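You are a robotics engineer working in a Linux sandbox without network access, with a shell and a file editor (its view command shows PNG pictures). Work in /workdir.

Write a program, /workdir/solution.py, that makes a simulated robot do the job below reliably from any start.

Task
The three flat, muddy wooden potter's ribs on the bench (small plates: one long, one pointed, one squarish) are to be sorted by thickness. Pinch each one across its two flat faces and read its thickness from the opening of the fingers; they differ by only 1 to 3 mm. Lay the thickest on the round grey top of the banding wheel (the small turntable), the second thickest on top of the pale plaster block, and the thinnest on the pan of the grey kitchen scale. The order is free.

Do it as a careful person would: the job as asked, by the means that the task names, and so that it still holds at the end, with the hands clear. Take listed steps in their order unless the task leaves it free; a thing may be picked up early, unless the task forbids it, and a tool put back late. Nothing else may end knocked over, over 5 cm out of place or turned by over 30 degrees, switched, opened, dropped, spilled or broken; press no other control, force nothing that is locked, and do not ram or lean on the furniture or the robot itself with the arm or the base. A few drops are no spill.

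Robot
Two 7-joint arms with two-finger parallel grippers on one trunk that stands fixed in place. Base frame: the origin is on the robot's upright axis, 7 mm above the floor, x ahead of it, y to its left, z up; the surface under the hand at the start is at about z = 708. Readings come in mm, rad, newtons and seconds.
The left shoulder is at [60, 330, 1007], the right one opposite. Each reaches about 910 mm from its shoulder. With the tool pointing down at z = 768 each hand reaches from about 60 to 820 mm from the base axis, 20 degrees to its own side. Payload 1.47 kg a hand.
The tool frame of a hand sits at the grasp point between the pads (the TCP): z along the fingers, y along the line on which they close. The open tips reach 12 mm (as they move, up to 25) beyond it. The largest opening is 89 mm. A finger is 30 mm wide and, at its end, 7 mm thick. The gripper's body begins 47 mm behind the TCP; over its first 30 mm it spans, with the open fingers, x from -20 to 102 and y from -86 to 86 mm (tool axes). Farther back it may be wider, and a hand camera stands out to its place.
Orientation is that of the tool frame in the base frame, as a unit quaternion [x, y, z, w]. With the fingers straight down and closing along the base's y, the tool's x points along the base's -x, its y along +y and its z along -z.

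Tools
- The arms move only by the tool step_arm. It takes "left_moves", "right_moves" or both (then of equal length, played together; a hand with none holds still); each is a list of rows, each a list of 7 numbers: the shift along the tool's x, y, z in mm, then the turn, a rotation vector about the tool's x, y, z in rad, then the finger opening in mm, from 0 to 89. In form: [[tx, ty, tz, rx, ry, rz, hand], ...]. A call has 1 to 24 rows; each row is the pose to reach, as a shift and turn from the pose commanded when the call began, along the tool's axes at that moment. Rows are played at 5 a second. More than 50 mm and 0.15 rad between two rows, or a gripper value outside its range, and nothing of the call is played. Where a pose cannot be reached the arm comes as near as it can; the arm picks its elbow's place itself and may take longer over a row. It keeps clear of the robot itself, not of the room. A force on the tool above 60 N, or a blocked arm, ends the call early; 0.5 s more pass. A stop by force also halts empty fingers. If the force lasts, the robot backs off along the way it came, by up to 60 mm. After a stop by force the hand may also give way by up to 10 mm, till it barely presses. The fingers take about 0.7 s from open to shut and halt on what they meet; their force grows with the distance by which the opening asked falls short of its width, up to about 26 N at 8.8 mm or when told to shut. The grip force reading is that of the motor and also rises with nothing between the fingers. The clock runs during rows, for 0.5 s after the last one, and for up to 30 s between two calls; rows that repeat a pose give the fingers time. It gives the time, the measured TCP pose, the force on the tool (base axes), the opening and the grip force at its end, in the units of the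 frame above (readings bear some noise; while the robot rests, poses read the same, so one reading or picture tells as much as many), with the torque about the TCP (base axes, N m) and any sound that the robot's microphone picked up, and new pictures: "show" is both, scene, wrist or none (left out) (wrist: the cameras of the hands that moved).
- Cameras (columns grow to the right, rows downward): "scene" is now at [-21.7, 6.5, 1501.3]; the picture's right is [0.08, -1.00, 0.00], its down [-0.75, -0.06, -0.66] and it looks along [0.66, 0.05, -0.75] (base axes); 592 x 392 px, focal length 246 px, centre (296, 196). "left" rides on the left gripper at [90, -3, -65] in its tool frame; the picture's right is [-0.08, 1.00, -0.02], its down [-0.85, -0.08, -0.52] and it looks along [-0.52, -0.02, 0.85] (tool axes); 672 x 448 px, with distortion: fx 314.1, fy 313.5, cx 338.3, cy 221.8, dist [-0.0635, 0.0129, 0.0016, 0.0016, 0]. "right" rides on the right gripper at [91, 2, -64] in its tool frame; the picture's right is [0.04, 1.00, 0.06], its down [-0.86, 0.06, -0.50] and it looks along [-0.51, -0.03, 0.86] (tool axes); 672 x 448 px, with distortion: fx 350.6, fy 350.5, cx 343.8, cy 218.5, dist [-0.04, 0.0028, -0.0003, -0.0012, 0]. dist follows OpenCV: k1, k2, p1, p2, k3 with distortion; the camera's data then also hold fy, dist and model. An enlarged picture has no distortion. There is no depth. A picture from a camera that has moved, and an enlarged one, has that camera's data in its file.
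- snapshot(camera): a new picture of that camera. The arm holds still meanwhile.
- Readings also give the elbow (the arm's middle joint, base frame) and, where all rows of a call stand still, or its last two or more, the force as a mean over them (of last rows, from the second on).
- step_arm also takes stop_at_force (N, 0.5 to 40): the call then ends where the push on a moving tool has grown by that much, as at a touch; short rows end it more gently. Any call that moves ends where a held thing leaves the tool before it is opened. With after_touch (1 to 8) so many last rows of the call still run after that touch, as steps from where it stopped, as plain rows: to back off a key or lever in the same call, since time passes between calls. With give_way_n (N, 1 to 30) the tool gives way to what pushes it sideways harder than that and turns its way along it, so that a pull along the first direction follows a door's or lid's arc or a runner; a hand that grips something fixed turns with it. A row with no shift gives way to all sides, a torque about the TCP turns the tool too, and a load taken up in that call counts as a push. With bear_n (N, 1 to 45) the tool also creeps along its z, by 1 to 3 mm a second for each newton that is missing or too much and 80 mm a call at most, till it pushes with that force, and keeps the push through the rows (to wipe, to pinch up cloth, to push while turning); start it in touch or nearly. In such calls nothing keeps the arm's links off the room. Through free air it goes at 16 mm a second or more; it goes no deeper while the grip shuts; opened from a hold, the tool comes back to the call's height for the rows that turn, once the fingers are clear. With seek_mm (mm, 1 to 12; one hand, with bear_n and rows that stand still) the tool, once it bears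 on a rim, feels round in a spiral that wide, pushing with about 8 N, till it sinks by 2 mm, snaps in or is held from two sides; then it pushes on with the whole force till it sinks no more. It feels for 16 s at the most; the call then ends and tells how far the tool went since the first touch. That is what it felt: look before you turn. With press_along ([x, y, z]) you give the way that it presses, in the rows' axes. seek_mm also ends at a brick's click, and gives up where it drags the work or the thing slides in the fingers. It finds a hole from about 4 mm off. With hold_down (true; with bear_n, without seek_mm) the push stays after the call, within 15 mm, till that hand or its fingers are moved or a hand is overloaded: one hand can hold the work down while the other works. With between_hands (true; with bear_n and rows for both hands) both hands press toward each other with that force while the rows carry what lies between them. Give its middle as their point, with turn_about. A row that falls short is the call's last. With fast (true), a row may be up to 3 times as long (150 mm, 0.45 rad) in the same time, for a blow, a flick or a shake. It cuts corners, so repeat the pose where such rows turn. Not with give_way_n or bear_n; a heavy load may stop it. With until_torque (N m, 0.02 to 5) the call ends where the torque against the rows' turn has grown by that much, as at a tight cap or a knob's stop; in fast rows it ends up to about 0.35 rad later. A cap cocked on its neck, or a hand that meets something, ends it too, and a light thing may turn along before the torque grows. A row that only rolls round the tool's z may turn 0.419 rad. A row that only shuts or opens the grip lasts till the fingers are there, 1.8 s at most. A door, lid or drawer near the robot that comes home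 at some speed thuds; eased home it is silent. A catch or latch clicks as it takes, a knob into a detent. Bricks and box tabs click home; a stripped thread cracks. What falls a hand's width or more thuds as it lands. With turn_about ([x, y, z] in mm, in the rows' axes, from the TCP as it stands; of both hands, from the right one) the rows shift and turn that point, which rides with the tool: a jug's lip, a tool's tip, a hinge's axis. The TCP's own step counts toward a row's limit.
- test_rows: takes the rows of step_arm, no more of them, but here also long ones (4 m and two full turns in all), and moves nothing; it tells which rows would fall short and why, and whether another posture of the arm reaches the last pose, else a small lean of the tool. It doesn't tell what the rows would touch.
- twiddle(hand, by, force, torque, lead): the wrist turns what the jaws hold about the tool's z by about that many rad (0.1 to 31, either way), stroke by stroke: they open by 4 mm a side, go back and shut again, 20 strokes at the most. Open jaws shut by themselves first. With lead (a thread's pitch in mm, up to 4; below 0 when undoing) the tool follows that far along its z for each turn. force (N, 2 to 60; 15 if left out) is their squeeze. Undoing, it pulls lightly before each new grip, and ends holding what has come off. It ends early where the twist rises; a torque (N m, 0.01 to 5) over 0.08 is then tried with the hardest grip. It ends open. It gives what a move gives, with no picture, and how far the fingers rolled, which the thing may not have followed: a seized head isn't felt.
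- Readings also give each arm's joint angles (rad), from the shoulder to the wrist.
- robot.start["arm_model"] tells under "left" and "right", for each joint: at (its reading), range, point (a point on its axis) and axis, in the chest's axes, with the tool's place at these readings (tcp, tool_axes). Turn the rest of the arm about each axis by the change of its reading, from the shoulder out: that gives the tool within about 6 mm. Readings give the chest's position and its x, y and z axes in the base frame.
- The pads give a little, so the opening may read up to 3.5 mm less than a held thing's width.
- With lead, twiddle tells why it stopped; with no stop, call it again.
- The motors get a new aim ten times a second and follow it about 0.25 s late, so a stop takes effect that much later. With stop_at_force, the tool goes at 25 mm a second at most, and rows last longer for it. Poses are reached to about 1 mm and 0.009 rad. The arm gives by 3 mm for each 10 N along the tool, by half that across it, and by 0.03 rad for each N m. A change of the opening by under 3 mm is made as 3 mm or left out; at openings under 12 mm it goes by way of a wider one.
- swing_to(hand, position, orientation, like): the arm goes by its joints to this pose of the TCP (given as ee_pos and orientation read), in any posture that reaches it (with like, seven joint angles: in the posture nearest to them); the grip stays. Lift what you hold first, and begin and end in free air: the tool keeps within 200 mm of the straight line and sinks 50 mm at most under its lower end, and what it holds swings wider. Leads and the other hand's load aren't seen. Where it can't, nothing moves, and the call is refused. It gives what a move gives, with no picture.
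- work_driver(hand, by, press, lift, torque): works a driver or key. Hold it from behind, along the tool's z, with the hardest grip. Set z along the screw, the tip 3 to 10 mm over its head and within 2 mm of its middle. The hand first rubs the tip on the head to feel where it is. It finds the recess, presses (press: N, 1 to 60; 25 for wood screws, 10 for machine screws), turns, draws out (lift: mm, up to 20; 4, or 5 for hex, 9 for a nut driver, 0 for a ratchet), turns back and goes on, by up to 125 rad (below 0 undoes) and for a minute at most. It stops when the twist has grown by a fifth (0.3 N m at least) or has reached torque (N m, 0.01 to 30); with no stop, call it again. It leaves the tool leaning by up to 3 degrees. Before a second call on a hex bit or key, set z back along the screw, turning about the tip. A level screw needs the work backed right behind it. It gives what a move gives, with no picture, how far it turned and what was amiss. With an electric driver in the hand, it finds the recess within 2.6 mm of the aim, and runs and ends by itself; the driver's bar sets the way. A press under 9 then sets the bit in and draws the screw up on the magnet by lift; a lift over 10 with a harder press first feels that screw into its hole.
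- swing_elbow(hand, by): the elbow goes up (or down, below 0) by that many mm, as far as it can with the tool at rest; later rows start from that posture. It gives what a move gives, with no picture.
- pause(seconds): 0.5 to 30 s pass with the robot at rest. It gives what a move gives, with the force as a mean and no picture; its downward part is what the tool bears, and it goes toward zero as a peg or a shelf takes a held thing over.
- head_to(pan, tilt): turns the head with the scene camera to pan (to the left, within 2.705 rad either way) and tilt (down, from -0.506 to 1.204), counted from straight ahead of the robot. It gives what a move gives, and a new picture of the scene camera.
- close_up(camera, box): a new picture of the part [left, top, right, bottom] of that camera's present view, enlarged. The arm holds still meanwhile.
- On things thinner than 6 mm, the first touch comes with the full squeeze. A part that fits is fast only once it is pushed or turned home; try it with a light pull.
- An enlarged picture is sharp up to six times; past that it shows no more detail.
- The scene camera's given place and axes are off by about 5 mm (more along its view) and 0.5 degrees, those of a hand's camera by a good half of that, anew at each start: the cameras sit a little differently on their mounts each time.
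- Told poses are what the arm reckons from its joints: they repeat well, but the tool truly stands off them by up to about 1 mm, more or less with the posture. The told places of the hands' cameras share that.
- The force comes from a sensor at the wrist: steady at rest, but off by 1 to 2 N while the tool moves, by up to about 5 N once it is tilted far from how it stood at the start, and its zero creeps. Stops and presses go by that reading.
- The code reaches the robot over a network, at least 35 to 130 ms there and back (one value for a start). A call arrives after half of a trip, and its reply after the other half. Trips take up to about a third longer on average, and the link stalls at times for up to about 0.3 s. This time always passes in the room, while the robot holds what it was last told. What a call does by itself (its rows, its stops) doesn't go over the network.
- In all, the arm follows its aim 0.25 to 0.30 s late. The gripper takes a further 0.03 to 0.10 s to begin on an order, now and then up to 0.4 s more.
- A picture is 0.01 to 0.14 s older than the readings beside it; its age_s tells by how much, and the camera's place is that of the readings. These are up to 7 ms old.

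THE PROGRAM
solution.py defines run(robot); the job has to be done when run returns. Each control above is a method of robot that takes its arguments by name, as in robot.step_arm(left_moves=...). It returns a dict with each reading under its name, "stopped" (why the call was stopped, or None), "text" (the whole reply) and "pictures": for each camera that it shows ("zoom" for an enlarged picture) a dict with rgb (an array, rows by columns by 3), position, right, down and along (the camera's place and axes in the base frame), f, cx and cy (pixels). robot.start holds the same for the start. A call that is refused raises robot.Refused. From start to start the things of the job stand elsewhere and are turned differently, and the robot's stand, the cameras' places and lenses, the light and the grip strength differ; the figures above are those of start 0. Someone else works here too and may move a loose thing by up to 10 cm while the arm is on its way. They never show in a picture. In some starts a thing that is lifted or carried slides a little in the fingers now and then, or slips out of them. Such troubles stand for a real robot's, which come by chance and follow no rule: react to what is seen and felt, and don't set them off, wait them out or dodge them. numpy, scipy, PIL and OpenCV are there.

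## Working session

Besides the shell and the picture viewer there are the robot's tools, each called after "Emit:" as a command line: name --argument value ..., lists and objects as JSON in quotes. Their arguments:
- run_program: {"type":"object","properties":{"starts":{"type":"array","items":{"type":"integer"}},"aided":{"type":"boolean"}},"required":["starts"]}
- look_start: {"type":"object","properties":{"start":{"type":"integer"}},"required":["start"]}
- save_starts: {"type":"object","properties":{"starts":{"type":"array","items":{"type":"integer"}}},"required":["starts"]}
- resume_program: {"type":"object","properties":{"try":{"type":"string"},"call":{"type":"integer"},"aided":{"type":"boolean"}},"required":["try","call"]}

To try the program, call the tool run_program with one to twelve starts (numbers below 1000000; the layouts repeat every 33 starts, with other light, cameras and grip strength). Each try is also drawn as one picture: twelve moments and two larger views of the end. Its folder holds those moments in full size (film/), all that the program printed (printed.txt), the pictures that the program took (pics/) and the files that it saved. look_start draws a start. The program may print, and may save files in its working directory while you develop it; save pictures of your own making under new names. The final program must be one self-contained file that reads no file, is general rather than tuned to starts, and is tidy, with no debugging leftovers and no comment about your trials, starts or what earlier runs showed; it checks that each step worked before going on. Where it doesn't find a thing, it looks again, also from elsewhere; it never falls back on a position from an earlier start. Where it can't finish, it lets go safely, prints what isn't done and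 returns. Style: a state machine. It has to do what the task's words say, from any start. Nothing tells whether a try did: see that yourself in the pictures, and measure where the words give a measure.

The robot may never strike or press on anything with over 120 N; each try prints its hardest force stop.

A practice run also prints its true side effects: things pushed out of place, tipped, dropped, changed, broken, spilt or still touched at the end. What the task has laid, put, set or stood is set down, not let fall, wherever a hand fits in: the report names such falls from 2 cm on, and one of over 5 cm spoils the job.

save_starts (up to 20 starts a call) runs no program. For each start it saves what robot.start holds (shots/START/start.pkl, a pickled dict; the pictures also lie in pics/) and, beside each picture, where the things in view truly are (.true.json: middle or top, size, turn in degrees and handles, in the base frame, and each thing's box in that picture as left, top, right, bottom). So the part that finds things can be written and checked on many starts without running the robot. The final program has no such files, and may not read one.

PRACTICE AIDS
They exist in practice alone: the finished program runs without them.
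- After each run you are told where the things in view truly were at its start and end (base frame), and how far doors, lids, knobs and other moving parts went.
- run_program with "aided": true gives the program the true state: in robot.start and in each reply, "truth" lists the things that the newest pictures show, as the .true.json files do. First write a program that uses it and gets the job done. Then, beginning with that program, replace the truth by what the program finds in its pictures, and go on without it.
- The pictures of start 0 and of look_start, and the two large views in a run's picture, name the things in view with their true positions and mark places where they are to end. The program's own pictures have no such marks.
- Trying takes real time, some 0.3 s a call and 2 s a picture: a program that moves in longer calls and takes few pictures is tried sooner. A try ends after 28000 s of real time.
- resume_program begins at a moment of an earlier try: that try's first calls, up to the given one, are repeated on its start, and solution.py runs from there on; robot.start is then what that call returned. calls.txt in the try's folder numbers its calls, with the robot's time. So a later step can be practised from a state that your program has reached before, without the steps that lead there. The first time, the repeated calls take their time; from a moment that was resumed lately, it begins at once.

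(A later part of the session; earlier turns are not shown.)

Emit:
run_program --starts '[121,122,123,124,125,126,127,128,129,130,131,132]'

```text
start 121: the program ran to its end; ended at 354 s after 220 calls; force stops 0; side effects: none; picture: runs/027_start121/film.png
truly, at the start (base frame, mm): long wooden rib middle [492.0, 234.0, 714.0], turned 101.0 degrees; banding wheel top [786.0, 110.0, 791.0], turned -101.0 degrees; pointed wooden rib middle [378.0, 28.0, 713.0], turned 62.0 degrees; plaster block middle [402.0, -316.0, 727.0], turned 61.0 degrees; square wooden rib middle [490.0, -113.0, 713.0], turned 137.0 degrees; kitchen scale pan top [708.0, -258.0, 728.0], turned -90.0 degrees; calliper leg middle [519.0, -20.0, 718.0], turned to 0.0 degrees (shut 0.0, open 70.0); lid callipers middle [563.0, -13.0, 713.0], turned -59.0 degrees; banding wheel top middle [786.0, 110.0, 783.0], turned to -0.0 degrees (shut 0.0, open 360.0); middle-sized clay ball middle [675.0, 324.0, 741.0]; kitchen scale tare button middle [603.0, -312.0, 729.0], slid to -0.0 (shut 0.0, open 2.0); banding wheel middle [786.0, 110.0, 735.0], turned -101.0 degrees
truly, at the end (base frame, mm): long wooden rib middle [787.0, 114.0, 795.0], turned 141.0 degrees; banding wheel top [786.0, 110.0, 791.0], turned -101.0 degrees; pointed wooden rib middle [402.0, -311.0, 747.0], turned 52.0 degrees; plaster block middle [402.0, -316.0, 727.0], turned 61.0 degrees; square wooden rib middle [712.0, -259.0, 731.0], turned 28.0 degrees; kitchen scale pan top [708.0, -258.0, 728.0], turned -90.0 degrees; wet clay dab middle [607.0, 624.0, 723.0]
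truly, parts that move: calliper leg turns from 0 (shut) to 70 (open) degrees: 0 at the start, 0 to 0 on the way, 0 at the end; banding wheel top turns from 0 (shut) to 360 (open) degrees: -0 at the start, -0 to 0.1 on the way, 0.1 at the end; kitchen scale tare button slides from 0 (shut) to 2 (open) mm: -0 at the start, -0 to -0 on the way, -0 at the end; top bench drawer slides from 0 (shut) to 360 (open) mm: 0 at the start, 0 to 0 on the way, 0 at the end; middle bench drawer slides from 0 (shut) to 360 (open) mm: 0 at the start, 0 to 0 on the way, 0 at the end; left cupboard door turns from 0 (shut) to 100 (open) degrees: 0 at the start, 0 to 0 on the way, 0 at the end
Across the long rib the fingers read 8.0 mm.
Across the pointed rib the fingers read 6.1 mm.
Across the squarish rib the fingers read 5.1 mm.
The long rib lies on the banding wheel.
The pointed rib lies on the plaster block.
The squarish rib lies on the kitchen scale.

start 122: the program ran to its end; ended at 376 s after 221 calls; force stops 0; side effects: none; picture: runs/027_start122/film.png
truly, at the start (base frame, mm): long wooden rib middle [378.0, 251.0, 728.0], turned -51.0 degrees; banding wheel top [717.0, 136.0, 805.0], turned -99.0 degrees; pointed wooden rib middle [361.0, 140.0, 727.0], turned 8.0 degrees; plaster block middle [403.0, -323.0, 741.0], turned -8.0 degrees; square wooden rib middle [316.0, 29.0, 727.0], turned 172.0 degrees; kitchen scale pan top [656.0, -97.0, 742.0], turned -85.0 degrees; calliper leg middle [512.0, 117.0, 733.0], turned to 0.0 degrees (shut 0.0, open 70.0); lid callipers middle [541.0, 84.0, 727.0], turned -117.0 degrees; banding wheel top middle [717.0, 136.0, 797.0], turned to -0.0 degrees (shut 0.0, open 360.0); middle-sized clay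 ball middle [609.0, 346.0, 755.0]; banding wheel middle [717.0, 136.0, 749.0], turned -99.0 degrees; small clay ball middle [726.0, 320.0, 752.0]; kitchen scale tare button middle [558.0, -161.0, 743.0], slid to -0.0 (shut 0.0, open 2.0); kitchen scale middle [638.0, -99.0, 733.0], turned -85.0 degrees; top bench drawer middle [441.0, 223.0, 584.0], slid to 0.0 (shut 0.0, open 360.0)
truly, at the end (base frame, mm): long wooden rib middle [723.0, 131.0, 809.0], turned -38.0 degrees; banding wheel top [717.0, 136.0, 805.0], turned -99.0 degrees; pointed wooden rib middle [407.0, -321.0, 761.0], turned 162.0 degrees; plaster block middle [403.0, -323.0, 741.0], turned -8.0 degrees; square wooden rib middle [652.0, -97.0, 745.0], turned -137.0 degrees; kitchen scale pan top [656.0, -97.0, 742.0], turned -85.0 degrees; wet clay dab middle [533.0, 644.0, 737.0]; muddy round sponge middle [566.0, 574.0, 736.0]
truly, parts that move: calliper leg turns from 0 (shut) to 70 (open) degrees: 0 at the start, 0 to 0 on the way, 0 at the end; banding wheel top turns from 0 (shut) to 360 (open) degrees: -0 at the start, -0 to -0 on the way, 0 at the end; kitchen scale tare button slides from 0 (shut) to 2 (open) mm: -0 at the start, -0 to -0 on the way, -0 at the end; top bench drawer slides from 0 (shut) to 360 (open) mm: 0 at the start, 0 to 0 on the way, 0 at the end; left cupboard door turns from 0 (shut) to 100 (open) degrees: 0 at the start, 0 to 0 on the way, 0 at the end; middle bench drawer slides from 0 (shut) to 360 (open) mm: 0 at the start, 0 to 0 on the way, 0 at the end
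Across the long rib the fingers read 8.1 mm.
Across the pointed rib the fingers read 6.1 mm.
Across the squarish rib the fingers read 5.0 mm.
The long rib lies on the banding wheel.
The pointed rib lies on the plaster block.
The squarish rib lies on the kitchen scale.

start 123: the program ran to its end; ended at 628 s after 381 calls; force stops 0; side effects: none; picture: runs/027_start123/film.png
truly, at the start (base frame, mm): long wooden rib middle [399.0, 295.0, 713.0], turned 116.0 degrees; banding wheel top [746.0, 133.0, 790.0], turned -94.0 degrees; pointed wooden rib middle [370.0, 142.0, 712.0], turned 76.0 degrees; plaster block middle [361.0, -162.0, 726.0], turned 104.0 degrees; square wooden rib middle [324.0, -68.0, 712.0], turned 4.0 degrees; kitchen scale pan top [664.0, -77.0, 727.0], turned -78.0 degrees; calliper leg middle [528.0, 159.0, 718.0], turned to 0.0 degrees (shut 0.0, open 70.0); lid callipers middle [561.0, 129.0, 712.0], turned -111.0 degrees; kitchen scale tare button middle [574.0, -152.0, 728.0], slid to -0.0 (shut 0.0, open 2.0); middle-sized clay ball middle [640.0, 352.0, 740.0]; banding wheel top middle [746.0, 133.0, 782.0], turned to -0.0 degrees (shut 0.0, open 360.0); kitchen scale middle [647.0, -80.0, 718.0], turned -78.0 degrees; small clay ball middle [755.0, 319.0, 737.0]; banding wheel middle [746.0, 133.0, 734.0], turned -94.0 degrees; top bench drawer middle [466.0, 239.0, 569.0], slid to 0.0 (shut 0.0, open 360.0); red glaze brush middle [612.0, -392.0, 716.0], turned -14.0 degrees
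truly, at the end (base frame, mm): long wooden rib middle [749.0, 130.0, 794.0], turned -38.0 degrees; banding wheel top [746.0, 133.0, 790.0], turned -95.0 degrees; pointed wooden rib middle [356.0, -160.0, 746.0], turned 93.0 degrees; plaster block middle [361.0, -162.0, 726.0], turned 104.0 degrees; square wooden rib middle [669.0, -78.0, 730.0], turned 44.0 degrees; kitchen scale pan top [664.0, -77.0, 727.0], turned -78.0 degrees; wet clay dab middle [582.0, 654.0, 722.0]; muddy round sponge middle [610.0, 582.0, 721.0]
truly, parts that move: calliper leg turns from 0 (shut) to 70 (open) degrees: 0 at the start, 0 to 0 on the way, 0 at the end; kitchen scale tare button slides from 0 (shut) to 2 (open) mm: -0 at the start, -0 to -0 on the way, -0 at the end; banding wheel top turns from 0 (shut) to 360 (open) degrees: -0 at the start, -0.9 to -0 on the way, -0.9 at the end; top bench drawer slides from 0 (shut) to 360 (open) mm: 0 at the start, 0 to 0 on the way, 0 at the end; middle bench drawer slides from 0 (shut) to 360 (open) mm: 0 at the start, 0 to 0 on the way, 0 at the end; left cupboard door turns from 0 (shut) to 100 (open) degrees: 0 at the start, 0 to 0 on the way, 0 at the end
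Across the long rib the fingers read 8.0 mm.
Across the pointed rib the fingers read 6.0 mm.
Across the squarish rib the fingers read 5.2 mm.
PICK: the long rib has left the fingers
PICK: the long rib has left the fingers
DELIVER: stopped in row 4 (left hand): the held thing left the tool; the commanded pose is now the measured one
HAND_OVER: stopped in row 7 (left hand): the held thing left the tool; the commanded pose is now the measured one
Across the long rib the fingers read 8.0 mm.
DELIVER: stopped in row 7 (left hand): the held thing left the tool; the commanded pose is now the measured one
The long rib lies on the banding wheel.
The pointed rib lies on the plaster block.
The squarish rib lies on the kitchen scale.

start 124: the program ran to its end; ended at 486 s after 310 calls; force stops 0; side effects: none; picture: runs/027_start124/film.png
truly, at the start (base frame, mm): long wooden rib middle [439.0, 111.0, 729.0], turned 169.0 degrees; banding wheel top [774.0, 149.0, 805.0], turned -93.0 degrees; pointed wooden rib middle [325.0, -5.0, 728.0], turned 112.0 degrees; plaster block middle [326.0, -350.0, 742.0], turned 173.0 degrees; square wooden rib middle [472.0, -97.0, 727.0], turned -85.0 degrees; kitchen scale pan top [675.0, -202.0, 743.0], turned -70.0 degrees; kitchen scale tare button middle [596.0, -289.0, 744.0], slid to -0.0 (shut 0.0, open 2.0); calliper leg middle [600.0, 115.0, 733.0], turned to 0.0 degrees (shut 0.0, open 70.0); kitchen scale middle [658.0, -208.0, 734.0], turned -70.0 degrees; lid callipers middle [639.0, 95.0, 727.0], turned -95.0 degrees; banding wheel top middle [774.0, 149.0, 797.0], turned to -0.0 degrees (shut 0.0, open 360.0); red glaze brush middle [688.0, -374.0, 731.0], turned 24.0 degrees; black slip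 brush middle [642.0, -442.0, 731.0], turned 3.0 degrees; middle-sized clay ball middle [669.0, 366.0, 756.0]; banding wheel middle [774.0, 149.0, 750.0], turned -93.0 degrees
truly, at the end (base frame, mm): long wooden rib middle [775.0, 146.0, 809.0], turned 143.0 degrees; banding wheel top [774.0, 149.0, 805.0], turned -92.0 degrees; pointed wooden rib middle [320.0, -360.0, 762.0], turned 162.0 degrees; plaster block middle [326.0, -350.0, 742.0], turned 173.0 degrees; square wooden rib middle [682.0, -203.0, 745.0], turned 31.0 degrees; kitchen scale pan top [675.0, -202.0, 743.0], turned -70.0 degrees; wet clay dab middle [606.0, 667.0, 737.0]
truly, parts that move: kitchen scale tare button slides from 0 (shut) to 2 (open) mm: -0 at the start, -0 to -0 on the way, -0 at the end; calliper leg turns from 0 (shut) to 70 (open) degrees: 0 at the start, 0 to 0 on the way, 0 at the end; banding wheel top turns from 0 (shut) to 360 (open) degrees: -0 at the start, -0 to 0.1 on the way, 0.1 at the end; top bench drawer slides from 0 (shut) to 360 (open) mm: 0 at the start, 0 to 0 on the way, 0 at the end; left cupboard door turns from 0 (shut) to 100 (open) degrees: 0 at the start, 0 to 0 on the way, 0 at the end; middle bench drawer slides from 0 (shut) to 360 (open) mm: -0 at the start, -0 to -0 on the way, -0 at the end; right cupboard door turns from 0 (shut) to 100 (open) degrees: 0 at the start, 0 to 0 on the way, 0 at the end
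Across the long rib the fingers read 8.1 mm.
PICK: the pointed rib is not where it was
Across the pointed rib the fingers read 6.0 mm.
Across the squarish rib the fingers read 5.2 mm.
PUT_DOWN: stopped in row 11 (left hand): the held thing left the tool; the commanded pose is now the measured one
PICK: stopped in row 3 (left hand): the held thing left the tool; the commanded pose is now the measured one
DELIVER: stopped in row 8 (left hand): the held thing left the tool; the commanded pose is now the measured one
DELIVER: stopped in row 6 (right hand): the held thing left the tool; the commanded pose is now the measured one
The long rib lies on the banding wheel.
The pointed rib lies on the plaster block.
The squarish rib lies on the kitchen scale.

start 125: the program ran to its end; ended at 504 s after 313 calls; force stops 0; side effects: none; picture: runs/027_start125/film.png
truly, at the start (base frame, mm): long wooden rib middle [387.0, 239.0, 722.0], turned -11.0 degrees; banding wheel top [758.0, 262.0, 798.0], turned -84.0 degrees; pointed wooden rib middle [442.0, 119.0, 721.0], turned -15.0 degrees; plaster block middle [421.0, -327.0, 735.0], turned 19.0 degrees; square wooden rib middle [386.0, -108.0, 720.0], turned 42.0 degrees; kitchen scale pan top [718.0, -60.0, 736.0], turned -81.0 degrees; calliper leg middle [534.0, 172.0, 726.0], turned to 0.0 degrees (shut 0.0, open 70.0); lid callipers middle [575.0, 188.0, 720.0], turned -46.0 degrees; kitchen scale tare button middle [624.0, -130.0, 737.0], slid to -0.0 (shut 0.0, open 2.0); middle-sized clay ball middle [613.0, 466.0, 749.0]; banding wheel top middle [758.0, 262.0, 790.0], turned to -0.0 degrees (shut 0.0, open 360.0); banding wheel middle [758.0, 262.0, 743.0], turned -84.0 degrees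; small clay ball middle [733.0, 453.0, 746.0]; kitchen scale middle [700.0, -63.0, 727.0], turned -81.0 degrees
truly, at the end (base frame, mm): long wooden rib middle [758.0, 264.0, 802.0], turned 154.0 degrees; banding wheel top [758.0, 262.0, 798.0], turned -84.0 degrees; pointed wooden rib middle [426.0, -322.0, 755.0], turned 8.0 degrees; plaster block middle [421.0, -327.0, 735.0], turned 19.0 degrees; square wooden rib middle [724.0, -61.0, 738.0], turned 42.0 degrees; kitchen scale pan top [718.0, -60.0, 736.0], turned -81.0 degrees; wet clay dab middle [504.0, 754.0, 730.0]; muddy round sponge middle [544.0, 687.0, 729.0]; middle-sized clay ball middle [613.0, 466.0, 749.0]
truly, parts that move: calliper leg turns from 0 (shut) to 70 (open) degrees: 0 at the start, 0 to 0 on the way, 0 at the end; kitchen scale tare button slides from 0 (shut) to 2 (open) mm: -0 at the start, -0 to -0 on the way, -0 at the end; banding wheel top turns from 0 (shut) to 360 (open) degrees: -0 at the start, -0 to -0 on the way, -0 at the end; top bench drawer slides from 0 (shut) to 360 (open) mm: 0 at the start, 0 to 0 on the way, 0 at the end; left cupboard door turns from 0 (shut) to 100 (open) degrees: 0 at the start, 0 to 0 on the way, 0 at the end; middle bench drawer slides from 0 (shut) to 360 (open) mm: 0 at the start, 0 to 0 on the way, 0 at the end; right cupboard door turns from 0 (shut) to 100 (open) degrees: 0 at the start, 0 to 0 on the way, 0 at the end
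HAND_OVER: stopped in row 3 (left hand): the held thing left the tool; the commanded pose is now the measured one
PICK: stopped in row 3 (left hand): the held thing left the tool; the commanded pose is now the measured one
Across the long rib the fingers read 8.0 mm.
Across the pointed rib the fingers read 6.0 mm.
Across the squarish rib the fingers read 5.2 mm.
PICK: the fingers did not close on the squarish rib
DELIVER: stopped in row 16 (right hand): the held thing left the tool; the commanded pose is now the measured one
The long rib lies on the banding wheel.
The pointed rib lies on the plaster block.
The squarish rib lies on the kitchen scale.

start 126: the program ran to its end; ended at 477 s after 281 calls; force stops 0; side effects: none; picture: runs/027_start126/film.png
truly, at the start (base frame, mm): long wooden rib middle [490.0, 222.0, 716.0], turned 150.0 degrees; banding wheel top [788.0, 77.0, 792.0], turned -102.0 degrees; pointed wooden rib middle [363.0, 65.0, 715.0], turned -25.0 degrees; plaster block middle [391.0, -367.0, 729.0], turned 160.0 degrees; square wooden rib middle [346.0, -45.0, 714.0], turned -17.0 degrees; kitchen scale pan top [725.0, -120.0, 730.0], turned -79.0 degrees; calliper leg middle [586.0, 145.0, 720.0], turned to 0.0 degrees (shut 0.0, open 70.0); lid callipers middle [606.0, 106.0, 714.0], turned -131.0 degrees; middle-sized clay ball middle [695.0, 308.0, 743.0]; banding wheel top middle [788.0, 77.0, 784.0], turned to -0.0 degrees (shut 0.0, open 360.0); kitchen scale tare button middle [633.0, -194.0, 731.0], slid to -0.0 (shut 0.0, open 2.0); top bench drawer middle [523.0, 193.0, 571.0], slid to 0.0 (shut 0.0, open 360.0); banding wheel middle [788.0, 77.0, 737.0], turned -102.0 degrees; kitchen scale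 middle [707.0, -123.0, 721.0], turned -79.0 degrees
truly, at the end (base frame, mm): long wooden rib middle [791.0, 79.0, 796.0], turned 140.0 degrees; banding wheel top [788.0, 77.0, 792.0], turned -102.0 degrees; pointed wooden rib middle [385.0, -366.0, 749.0], turned 149.0 degrees; plaster block middle [391.0, -367.0, 729.0], turned 160.0 degrees; square wooden rib middle [729.0, -121.0, 732.0], turned 39.0 degrees; kitchen scale pan top [725.0, -120.0, 730.0], turned -79.0 degrees
truly, parts that move: calliper leg turns from 0 (shut) to 70 (open) degrees: 0 at the start, 0 to 0 on the way, 0 at the end; banding wheel top turns from 0 (shut) to 360 (open) degrees: -0 at the start, -0.1 to -0 on the way, -0.1 at the end; kitchen scale tare button slides from 0 (shut) to 2 (open) mm: -0 at the start, -0 to -0 on the way, -0 at the end; top bench drawer slides from 0 (shut) to 360 (open) mm: 0 at the start, 0 to 0 on the way, 0 at the end; left cupboard door turns from 0 (shut) to 100 (open) degrees: 0 at the start, 0 to 0 on the way, 0 at the end; middle bench drawer slides from 0 (shut) to 360 (open) mm: -0 at the start, -0 to -0 on the way, -0 at the end
Across the long rib the fingers read 7.9 mm.
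HAND_OVER: stopped in row 6 (left hand): the held thing left the tool; the commanded pose is now the measured one
Across the pointed rib the fingers read 5.9 mm.
Across the squarish rib the fingers read 4.8 mm.
PICK: stopped in row 3 (right hand): the held thing left the tool; the commanded pose is now the measured one
PICK: stopped in row 3 (right hand): the held thing left the tool; the commanded pose is now the measured one
The long rib lies on the banding wheel.
The pointed rib lies on the plaster block.
The squarish rib lies on the kitchen scale.

start 127: the program ran to its end; ended at 419 s after 258 calls; force stops 0; side effects: none; picture: runs/027_start127/film.png
truly, at the start (base frame, mm): long wooden rib middle [491.0, 280.0, 728.0], turned -179.0 degrees; banding wheel top [777.0, 223.0, 805.0], turned -73.0 degrees; pointed wooden rib middle [369.0, 254.0, 727.0], turned -92.0 degrees; plaster block middle [396.0, -162.0, 741.0], turned 111.0 degrees; square wooden rib middle [510.0, 188.0, 726.0], turned -170.0 degrees; kitchen scale pan top [730.0, -43.0, 742.0], turned -97.0 degrees; kitchen scale tare button middle [620.0, -85.0, 743.0], slid to -0.0 (shut 0.0, open 2.0); kitchen scale middle [712.0, -41.0, 733.0], turned -97.0 degrees; red glaze brush middle [717.0, -320.0, 730.0], turned -6.0 degrees; calliper leg middle [592.0, 224.0, 732.0], turned to 0.0 degrees (shut 0.0, open 70.0); black slip brush middle [712.0, -384.0, 730.0], turned 10.0 degrees; lid callipers middle [636.0, 225.0, 727.0], turned -66.0 degrees
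truly, at the end (base frame, mm): long wooden rib middle [779.0, 221.0, 809.0], turned 151.0 degrees; banding wheel top [777.0, 223.0, 805.0], turned -74.0 degrees; pointed wooden rib middle [390.0, -164.0, 761.0], turned -78.0 degrees; plaster block middle [397.0, -162.0, 741.0], turned 111.0 degrees; square wooden rib middle [722.0, -45.0, 744.0], turned -135.0 degrees; kitchen scale pan top [730.0, -43.0, 742.0], turned -97.0 degrees; wet clay dab middle [551.0, 713.0, 737.0]; muddy round sponge middle [589.0, 646.0, 735.0]
truly, parts that move: kitchen scale tare button slides from 0 (shut) to 2 (open) mm: -0 at the start, -0 to -0 on the way, -0 at the end; calliper leg turns from 0 (shut) to 70 (open) degrees: 0 at the start, 0 to 0 on the way, 0 at the end; top bench drawer slides from 0 (shut) to 360 (open) mm: 0 at the start, 0 to 0 on the way, 0 at the end; banding wheel top turns from 0 (shut) to 360 (open) degrees: -0 at the start, -0.1 to -0 on the way, -0.1 at the end; left cupboard door turns from 0 (shut) to 100 (open) degrees: 0 at the start, 0 to 0 on the way, 0 at the end; middle bench drawer slides from 0 (shut) to 360 (open) mm: 0 at the start, 0 to 0 on the way, 0 at the end
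PICK: the long rib is not where it was
Across the long rib the fingers read 8.1 mm.
PUT_DOWN: stopped in row 22 (left hand): the held thing left the tool; the commanded pose is now the measured one
Across the pointed rib the fingers read 5.9 mm.
HAND_OVER: stopped in row 1 (left hand): the held thing left the tool; the commanded pose is now the measured one
Across the squarish rib the fingers read 5.3 mm.
The long rib lies on the banding wheel.
The pointed rib lies on the plaster block.
The squarish rib lies on the kitchen scale.

start 128: the program ran to its end; ended at 365 s after 221 calls; force stops 0; side effects: none; picture: runs/027_start128/film.png
truly, at the start (base frame, mm): long wooden rib middle [487.0, 394.0, 711.0], turned 109.0 degrees; banding wheel top [746.0, 244.0, 788.0], turned -78.0 degrees; pointed wooden rib middle [435.0, 151.0, 710.0], turned 0.0 degrees; plaster block middle [615.0, -190.0, 724.0], turned -169.0 degrees; square wooden rib middle [448.0, 52.0, 709.0], turned -75.0 degrees; kitchen scale pan top [677.0, 16.0, 725.0], turned -66.0 degrees; kitchen scale tare button middle [605.0, -76.0, 726.0], slid to -0.0 (shut 0.0, open 2.0); calliper leg middle [496.0, 204.0, 715.0], turned to 0.0 degrees (shut 0.0, open 70.0); lid callipers middle [532.0, 230.0, 710.0], turned -31.0 degrees; kitchen scale middle [661.0, 9.0, 716.0], turned -66.0 degrees; red glaze brush middle [689.0, -300.0, 713.0], turned -6.0 degrees; middle-sized clay ball middle [613.0, 441.0, 738.0]
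truly, at the end (base frame, mm): long wooden rib middle [750.0, 247.0, 792.0], turned 151.0 degrees; banding wheel top [746.0, 244.0, 788.0], turned -78.0 degrees; pointed wooden rib middle [617.0, -194.0, 744.0], turned -177.0 degrees; plaster block middle [615.0, -190.0, 724.0], turned -169.0 degrees; square wooden rib middle [680.0, 13.0, 727.0], turned -6.0 degrees; kitchen scale pan top [677.0, 16.0, 725.0], turned -66.0 degrees; wet clay dab middle [514.0, 732.0, 720.0]; muddy round sponge middle [552.0, 664.0, 718.0]
truly, parts that move: kitchen scale tare button slides from 0 (shut) to 2 (open) mm: -0 at the start, -0 to -0 on the way, -0 at the end; calliper leg turns from 0 (shut) to 70 (open) degrees: 0 at the start, 0 to 0 on the way, 0 at the end; left cupboard door turns from 0 (shut) to 100 (open) degrees: 0 at the start, 0 to 0 on the way, 0 at the end; top bench drawer slides from 0 (shut) to 360 (open) mm: 0 at the start, 0 to 0 on the way, 0 at the end; banding wheel top turns from 0 (shut) to 360 (open) degrees: -0 at the start, -0 to -0 on the way, -0 at the end; middle bench drawer slides from 0 (shut) to 360 (open) mm: -0 at the start, -0 to -0 on the way, -0 at the end
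Across the long rib the fingers read 8.0 mm.
Across the pointed rib the fingers read 6.1 mm.
Across the squarish rib the fingers read 5.1 mm.
The long rib lies on the banding wheel.
The pointed rib lies on the plaster block.
The squarish rib lies on the kitchen scale.

start 129: the program ran to its end; ended at 391 s after 223 calls; force stops 0; side effects: none; picture: runs/027_start129/film.png
truly, at the start (base frame, mm): long wooden rib middle [529.0, 431.0, 721.0], turned 75.0 degrees; banding wheel top [804.0, 254.0, 798.0], turned -105.0 degrees; pointed wooden rib middle [361.0, 351.0, 720.0], turned 170.0 degrees; plaster block middle [414.0, -76.0, 734.0], turned -68.0 degrees; square wooden rib middle [480.0, 188.0, 720.0], turned -46.0 degrees; kitchen scale pan top [743.0, 46.0, 735.0], turned -68.0 degrees; middle-sized clay ball middle [661.0, 477.0, 748.0]; calliper leg middle [531.0, 269.0, 726.0], turned to 0.0 degrees (shut 0.0, open 70.0); lid callipers middle [574.0, 278.0, 720.0], turned -56.0 degrees; muddy round sponge middle [600.0, 700.0, 729.0]; small clay ball middle [781.0, 460.0, 745.0]; wet clay dab middle [562.0, 768.0, 730.0]; kitchen scale tare button middle [667.0, -44.0, 736.0], slid to -0.0 (shut 0.0, open 2.0); small clay lump middle [719.0, 665.0, 731.0]; top bench drawer middle [505.0, 341.0, 577.0], slid to 0.0 (shut 0.0, open 360.0); dry clay scrap middle [706.0, 698.0, 719.0], turned -101.0 degrees
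truly, at the end (base frame, mm): long wooden rib middle [808.0, 249.0, 802.0], turned -28.0 degrees; banding wheel top [804.0, 254.0, 798.0], turned -105.0 degrees; pointed wooden rib middle [414.0, -80.0, 754.0], turned 101.0 degrees; plaster block middle [414.0, -76.0, 734.0], turned -68.0 degrees; square wooden rib middle [747.0, 43.0, 738.0], turned -1.0 degrees; kitchen scale pan top [743.0, 46.0, 735.0], turned -68.0 degrees; kitchen scale middle [726.0, 40.0, 726.0], turned -68.0 degrees; calliper leg middle [531.0, 269.0, 726.0], turned to 0.0 degrees (shut 0.0, open 70.0)
truly, parts that move: calliper leg turns from 0 (shut) to 70 (open) degrees: 0 at the start, 0 to 0 on the way, 0 at the end; kitchen scale tare button slides from 0 (shut) to 2 (open) mm: -0 at the start, -0 to -0 on the way, -0 at the end; top bench drawer slides from 0 (shut) to 360 (open) mm: 0 at the start, 0 to 0 on the way, 0 at the end; banding wheel top turns from 0 (shut) to 360 (open) degrees: -0 at the start, -0.2 to -0 on the way, -0.2 at the end; left cupboard door turns from 0 (shut) to 100 (open) degrees: 0 at the start, 0 to 0 on the way, 0 at the end; middle bench drawer slides from 0 (shut) to 360 (open) mm: 0 at the start, 0 to 0 on the way, 0 at the end
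Across the long rib the fingers read 8.0 mm.
Across the pointed rib the fingers read 6.0 mm.
Across the squarish rib the fingers read 5.2 mm.
The long rib lies on the banding wheel.
The pointed rib lies on the plaster block.
The squarish rib lies on the kitchen scale.

start 130: the program ran to its end; ended at 376 s after 224 calls; force stops 0; side effects: none; picture: runs/027_start130/film.png
truly, at the start (base frame, mm): long wooden rib middle [493.0, 94.0, 716.0], turned -34.0 degrees; banding wheel top [765.0, 145.0, 793.0], turned -102.0 degrees; pointed wooden rib middle [340.0, 41.0, 715.0], turned -168.0 degrees; plaster block middle [437.0, -435.0, 729.0], turned -57.0 degrees; square wooden rib middle [356.0, -196.0, 715.0], turned 16.0 degrees; kitchen scale pan top [687.0, -223.0, 730.0], turned -83.0 degrees; kitchen scale tare button middle [590.0, -290.0, 731.0], slid to -0.0 (shut 0.0, open 2.0); red glaze brush middle [652.0, -402.0, 719.0], turned 1.0 degrees; kitchen scale middle [669.0, -225.0, 721.0], turned -83.0 degrees; calliper leg middle [576.0, 20.0, 721.0], turned to 0.0 degrees (shut 0.0, open 70.0); black slip brush middle [677.0, -477.0, 719.0], turned 17.0 degrees; lid callipers middle [606.0, -12.0, 715.0], turned -114.0 degrees
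truly, at the end (base frame, mm): long wooden rib middle [768.0, 146.0, 797.0], turned 143.0 degrees; banding wheel top [765.0, 145.0, 793.0], turned -102.0 degrees; pointed wooden rib middle [443.0, -436.0, 749.0], turned -68.0 degrees; plaster block middle [437.0, -435.0, 729.0], turned -57.0 degrees; square wooden rib middle [691.0, -225.0, 733.0], turned 31.0 degrees; kitchen scale pan top [687.0, -223.0, 730.0], turned -83.0 degrees; wet clay dab middle [559.0, 656.0, 725.0]; muddy round sponge middle [592.0, 586.0, 724.0]
truly, parts that move: kitchen scale tare button slides from 0 (shut) to 2 (open) mm: -0 at the start, -0 to -0 on the way, -0 at the end; calliper leg turns from 0 (shut) to 70 (open) degrees: 0 at the start, 0 to 0 on the way, 0 at the end; banding wheel top turns from 0 (shut) to 360 (open) degrees: -0 at the start, -0 to 0.1 on the way, 0.1 at the end; top bench drawer slides from 0 (shut) to 360 (open) mm: 0 at the start, 0 to 0 on the way, 0 at the end; left cupboard door turns from 0 (shut) to 100 (open) degrees: 0 at the start, 0 to 0 on the way, 0 at the end; middle bench drawer slides from 0 (shut) to 360 (open) mm: -0 at the start, -0 to -0 on the way, -0 at the end; right cupboard door turns from 0 (shut) to 100 (open) degrees: 0 at the start, 0 to 0 on the way, 0 at the end
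Across the long rib the fingers read 8.0 mm.
Across the pointed rib the fingers read 6.0 mm.
Across the squarish rib the fingers read 4.8 mm.
The long rib lies on the banding wheel.
The pointed rib lies on the plaster block.
The squarish rib lies on the kitchen scale.

start 131: the program ran to its end; ended at 381 s after 240 calls; force stops 0; side effects: none; picture: runs/027_start131/film.png
truly, at the start (base frame, mm): long wooden rib middle [534.0, 152.0, 728.0], turned -31.0 degrees; banding wheel top [786.0, 138.0, 804.0], turned -79.0 degrees; pointed wooden rib middle [365.0, 144.0, 727.0], turned -79.0 degrees; plaster block middle [425.0, -353.0, 741.0], turned -123.0 degrees; square wooden rib middle [362.0, -48.0, 726.0], turned 171.0 degrees; kitchen scale pan top [703.0, -176.0, 742.0], turned -91.0 degrees; calliper leg middle [570.0, 65.0, 732.0], turned to 0.0 degrees (shut 0.0, open 70.0); lid callipers middle [599.0, 32.0, 726.0], turned -116.0 degrees; kitchen scale tare button middle [598.0, -229.0, 743.0], slid to -0.0 (shut 0.0, open 2.0); kitchen scale middle [685.0, -175.0, 733.0], turned -91.0 degrees; banding wheel top middle [786.0, 138.0, 796.0], turned to -0.0 degrees (shut 0.0, open 360.0); middle-sized clay ball middle [685.0, 360.0, 755.0]; top bench drawer middle [512.0, 246.0, 583.0], slid to 0.0 (shut 0.0, open 360.0); banding wheel middle [786.0, 138.0, 749.0], turned -79.0 degrees; red glaze brush middle [664.0, -384.0, 730.0], turned -13.0 degrees
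truly, at the end (base frame, mm): long wooden rib middle [789.0, 135.0, 808.0], turned -37.0 degrees; banding wheel top [786.0, 138.0, 804.0], turned -79.0 degrees; pointed wooden rib middle [426.0, -358.0, 761.0], turned -131.0 degrees; plaster block middle [425.0, -353.0, 741.0], turned -123.0 degrees; square wooden rib middle [697.0, -175.0, 744.0], turned -145.0 degrees; kitchen scale pan top [703.0, -176.0, 742.0], turned -91.0 degrees
truly, parts that move: calliper leg turns from 0 (shut) to 70 (open) degrees: 0 at the start, 0 to 0 on the way, 0 at the end; kitchen scale tare button slides from 0 (shut) to 2 (open) mm: -0 at the start, -0 to -0 on the way, -0 at the end; banding wheel top turns from 0 (shut) to 360 (open) degrees: -0 at the start, -0.1 to -0 on the way, -0.1 at the end; top bench drawer slides from 0 (shut) to 360 (open) mm: 0 at the start, 0 to 0 on the way, 0 at the end; middle bench drawer slides from 0 (shut) to 360 (open) mm: 0 at the start, 0 to 0 on the way, 0 at the end; left cupboard door turns from 0 (shut) to 100 (open) degrees: 0 at the start, 0 to 0 on the way, 0 at the end
Across the long rib the fingers read 8.0 mm.
Across the pointed rib the fingers read 6.1 mm.
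Across the squarish rib the fingers read 5.1 mm.
PICK: the long rib is not where it was
The long rib lies on the banding wheel.
The pointed rib lies on the plaster block.
The squarish rib lies on the kitchen scale.

start 132: the program ran to its end; ended at 375 s after 234 calls; force stops 0; side effects: none; picture: runs/027_start132/film.png
truly, at the start (base frame, mm): long wooden rib middle [430.0, 351.0, 712.0], turned -147.0 degrees; banding wheel top [773.0, 221.0, 789.0], turned -73.0 degrees; pointed wooden rib middle [367.0, 208.0, 711.0], turned 128.0 degrees; plaster block middle [401.0, -246.0, 725.0], turned -170.0 degrees; square wooden rib middle [406.0, 21.0, 710.0], turned 43.0 degrees; kitchen scale pan top [701.0, -34.0, 726.0], turned -73.0 degrees; calliper leg middle [564.0, 271.0, 716.0], turned to 0.0 degrees (shut 0.0, open 70.0); lid callipers middle [607.0, 262.0, 711.0], turned -80.0 degrees; kitchen scale tare button middle [618.0, -117.0, 727.0], slid to -0.0 (shut 0.0, open 2.0); middle-sized clay ball middle [659.0, 440.0, 739.0]; banding wheel top middle [773.0, 221.0, 780.0], turned to -0.0 degrees (shut 0.0, open 360.0); kitchen scale middle [684.0, -39.0, 717.0], turned -73.0 degrees; banding wheel middle [773.0, 221.0, 733.0], turned -73.0 degrees; red glaze brush middle [687.0, -305.0, 714.0], turned -9.0 degrees; small clay ball middle [777.0, 415.0, 736.0]
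truly, at the end (base frame, mm): long wooden rib middle [777.0, 219.0, 793.0], turned 149.0 degrees; banding wheel top [773.0, 221.0, 789.0], turned -73.0 degrees; pointed wooden rib middle [402.0, -252.0, 745.0], turned -2.0 degrees; plaster block middle [401.0, -246.0, 725.0], turned -170.0 degrees; square wooden rib middle [703.0, -35.0, 728.0], turned 44.0 degrees; kitchen scale pan top [701.0, -34.0, 726.0], turned -73.0 degrees
truly, parts that move: calliper leg turns from 0 (shut) to 70 (open) degrees: 0 at the start, 0 to 0 on the way, 0 at the end; kitchen scale tare button slides from 0 (shut) to 2 (open) mm: -0 at the start, -0 to -0 on the way, -0 at the end; banding wheel top turns from 0 (shut) to 360 (open) degrees: -0 at the start, -0 to -0 on the way, -0 at the end; left cupboard door turns from 0 (shut) to 100 (open) degrees: 0 at the start, 0 to 0 on the way, 0 at the end; top bench drawer slides from 0 (shut) to 360 (open) mm: 0 at the start, 0 to 0 on the way, 0 at the end; middle bench drawer slides from 0 (shut) to 360 (open) mm: 0 at the start, 0 to 0 on the way, 0 at the end
Across the long rib the fingers read 7.9 mm.
PICK: the pointed rib is not where it was
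Across the pointed rib the fingers read 6.1 mm.
Across the squarish rib the fingers read 5.0 mm.
The long rib lies on the banding wheel.
The pointed rib lies on the plaster block.
The squarish rib lies on the kitchen scale.
```

```bash
cd /workdir; cmp solution.py runs/027_start121/solution.py && echo "solution.py is the tested file"; grep -c -E "left the (tool|fingers)" runs/027*/printed.txt | sed 's/runs.027_start//; s/.printed.txt//' | tr '\n' ' '; echo; cat runs/027*/printed.txt | grep -v -E "left the (tool|fingers)|^Across|lies on" | sort | uniq -c; python3 -c "
import cv2; im=cv2.imread('runs/027_start123/film.png'); k=1300/im.shape[1]; cv2.imwrite('b.png',cv2.resize(im,None,fx=k,fy=k,interpolation=cv2.INTER_AREA))"
```

```text
solution.py is the tested file
121:0 122:0 123:5 124:4 125:3 126:3 127:2 128:0 129:0 130:0 131:0 132:0 
      1 PICK: the fingers did not close on the squarish rib
      2 PICK: the long rib is not where it was
      2 PICK: the pointed rib is not where it was
```

View /workdir/b.png

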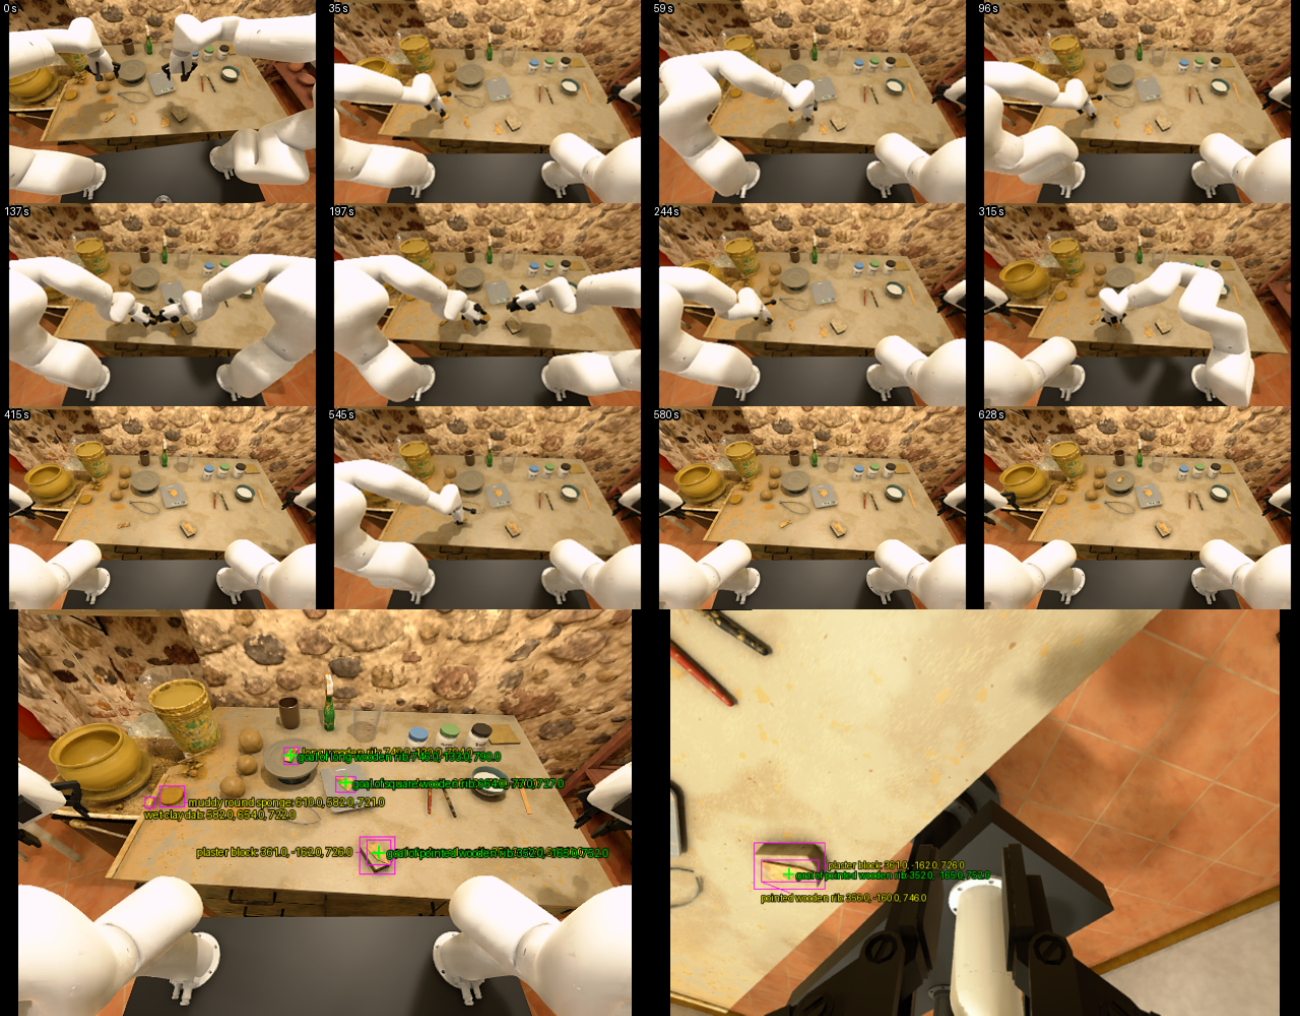

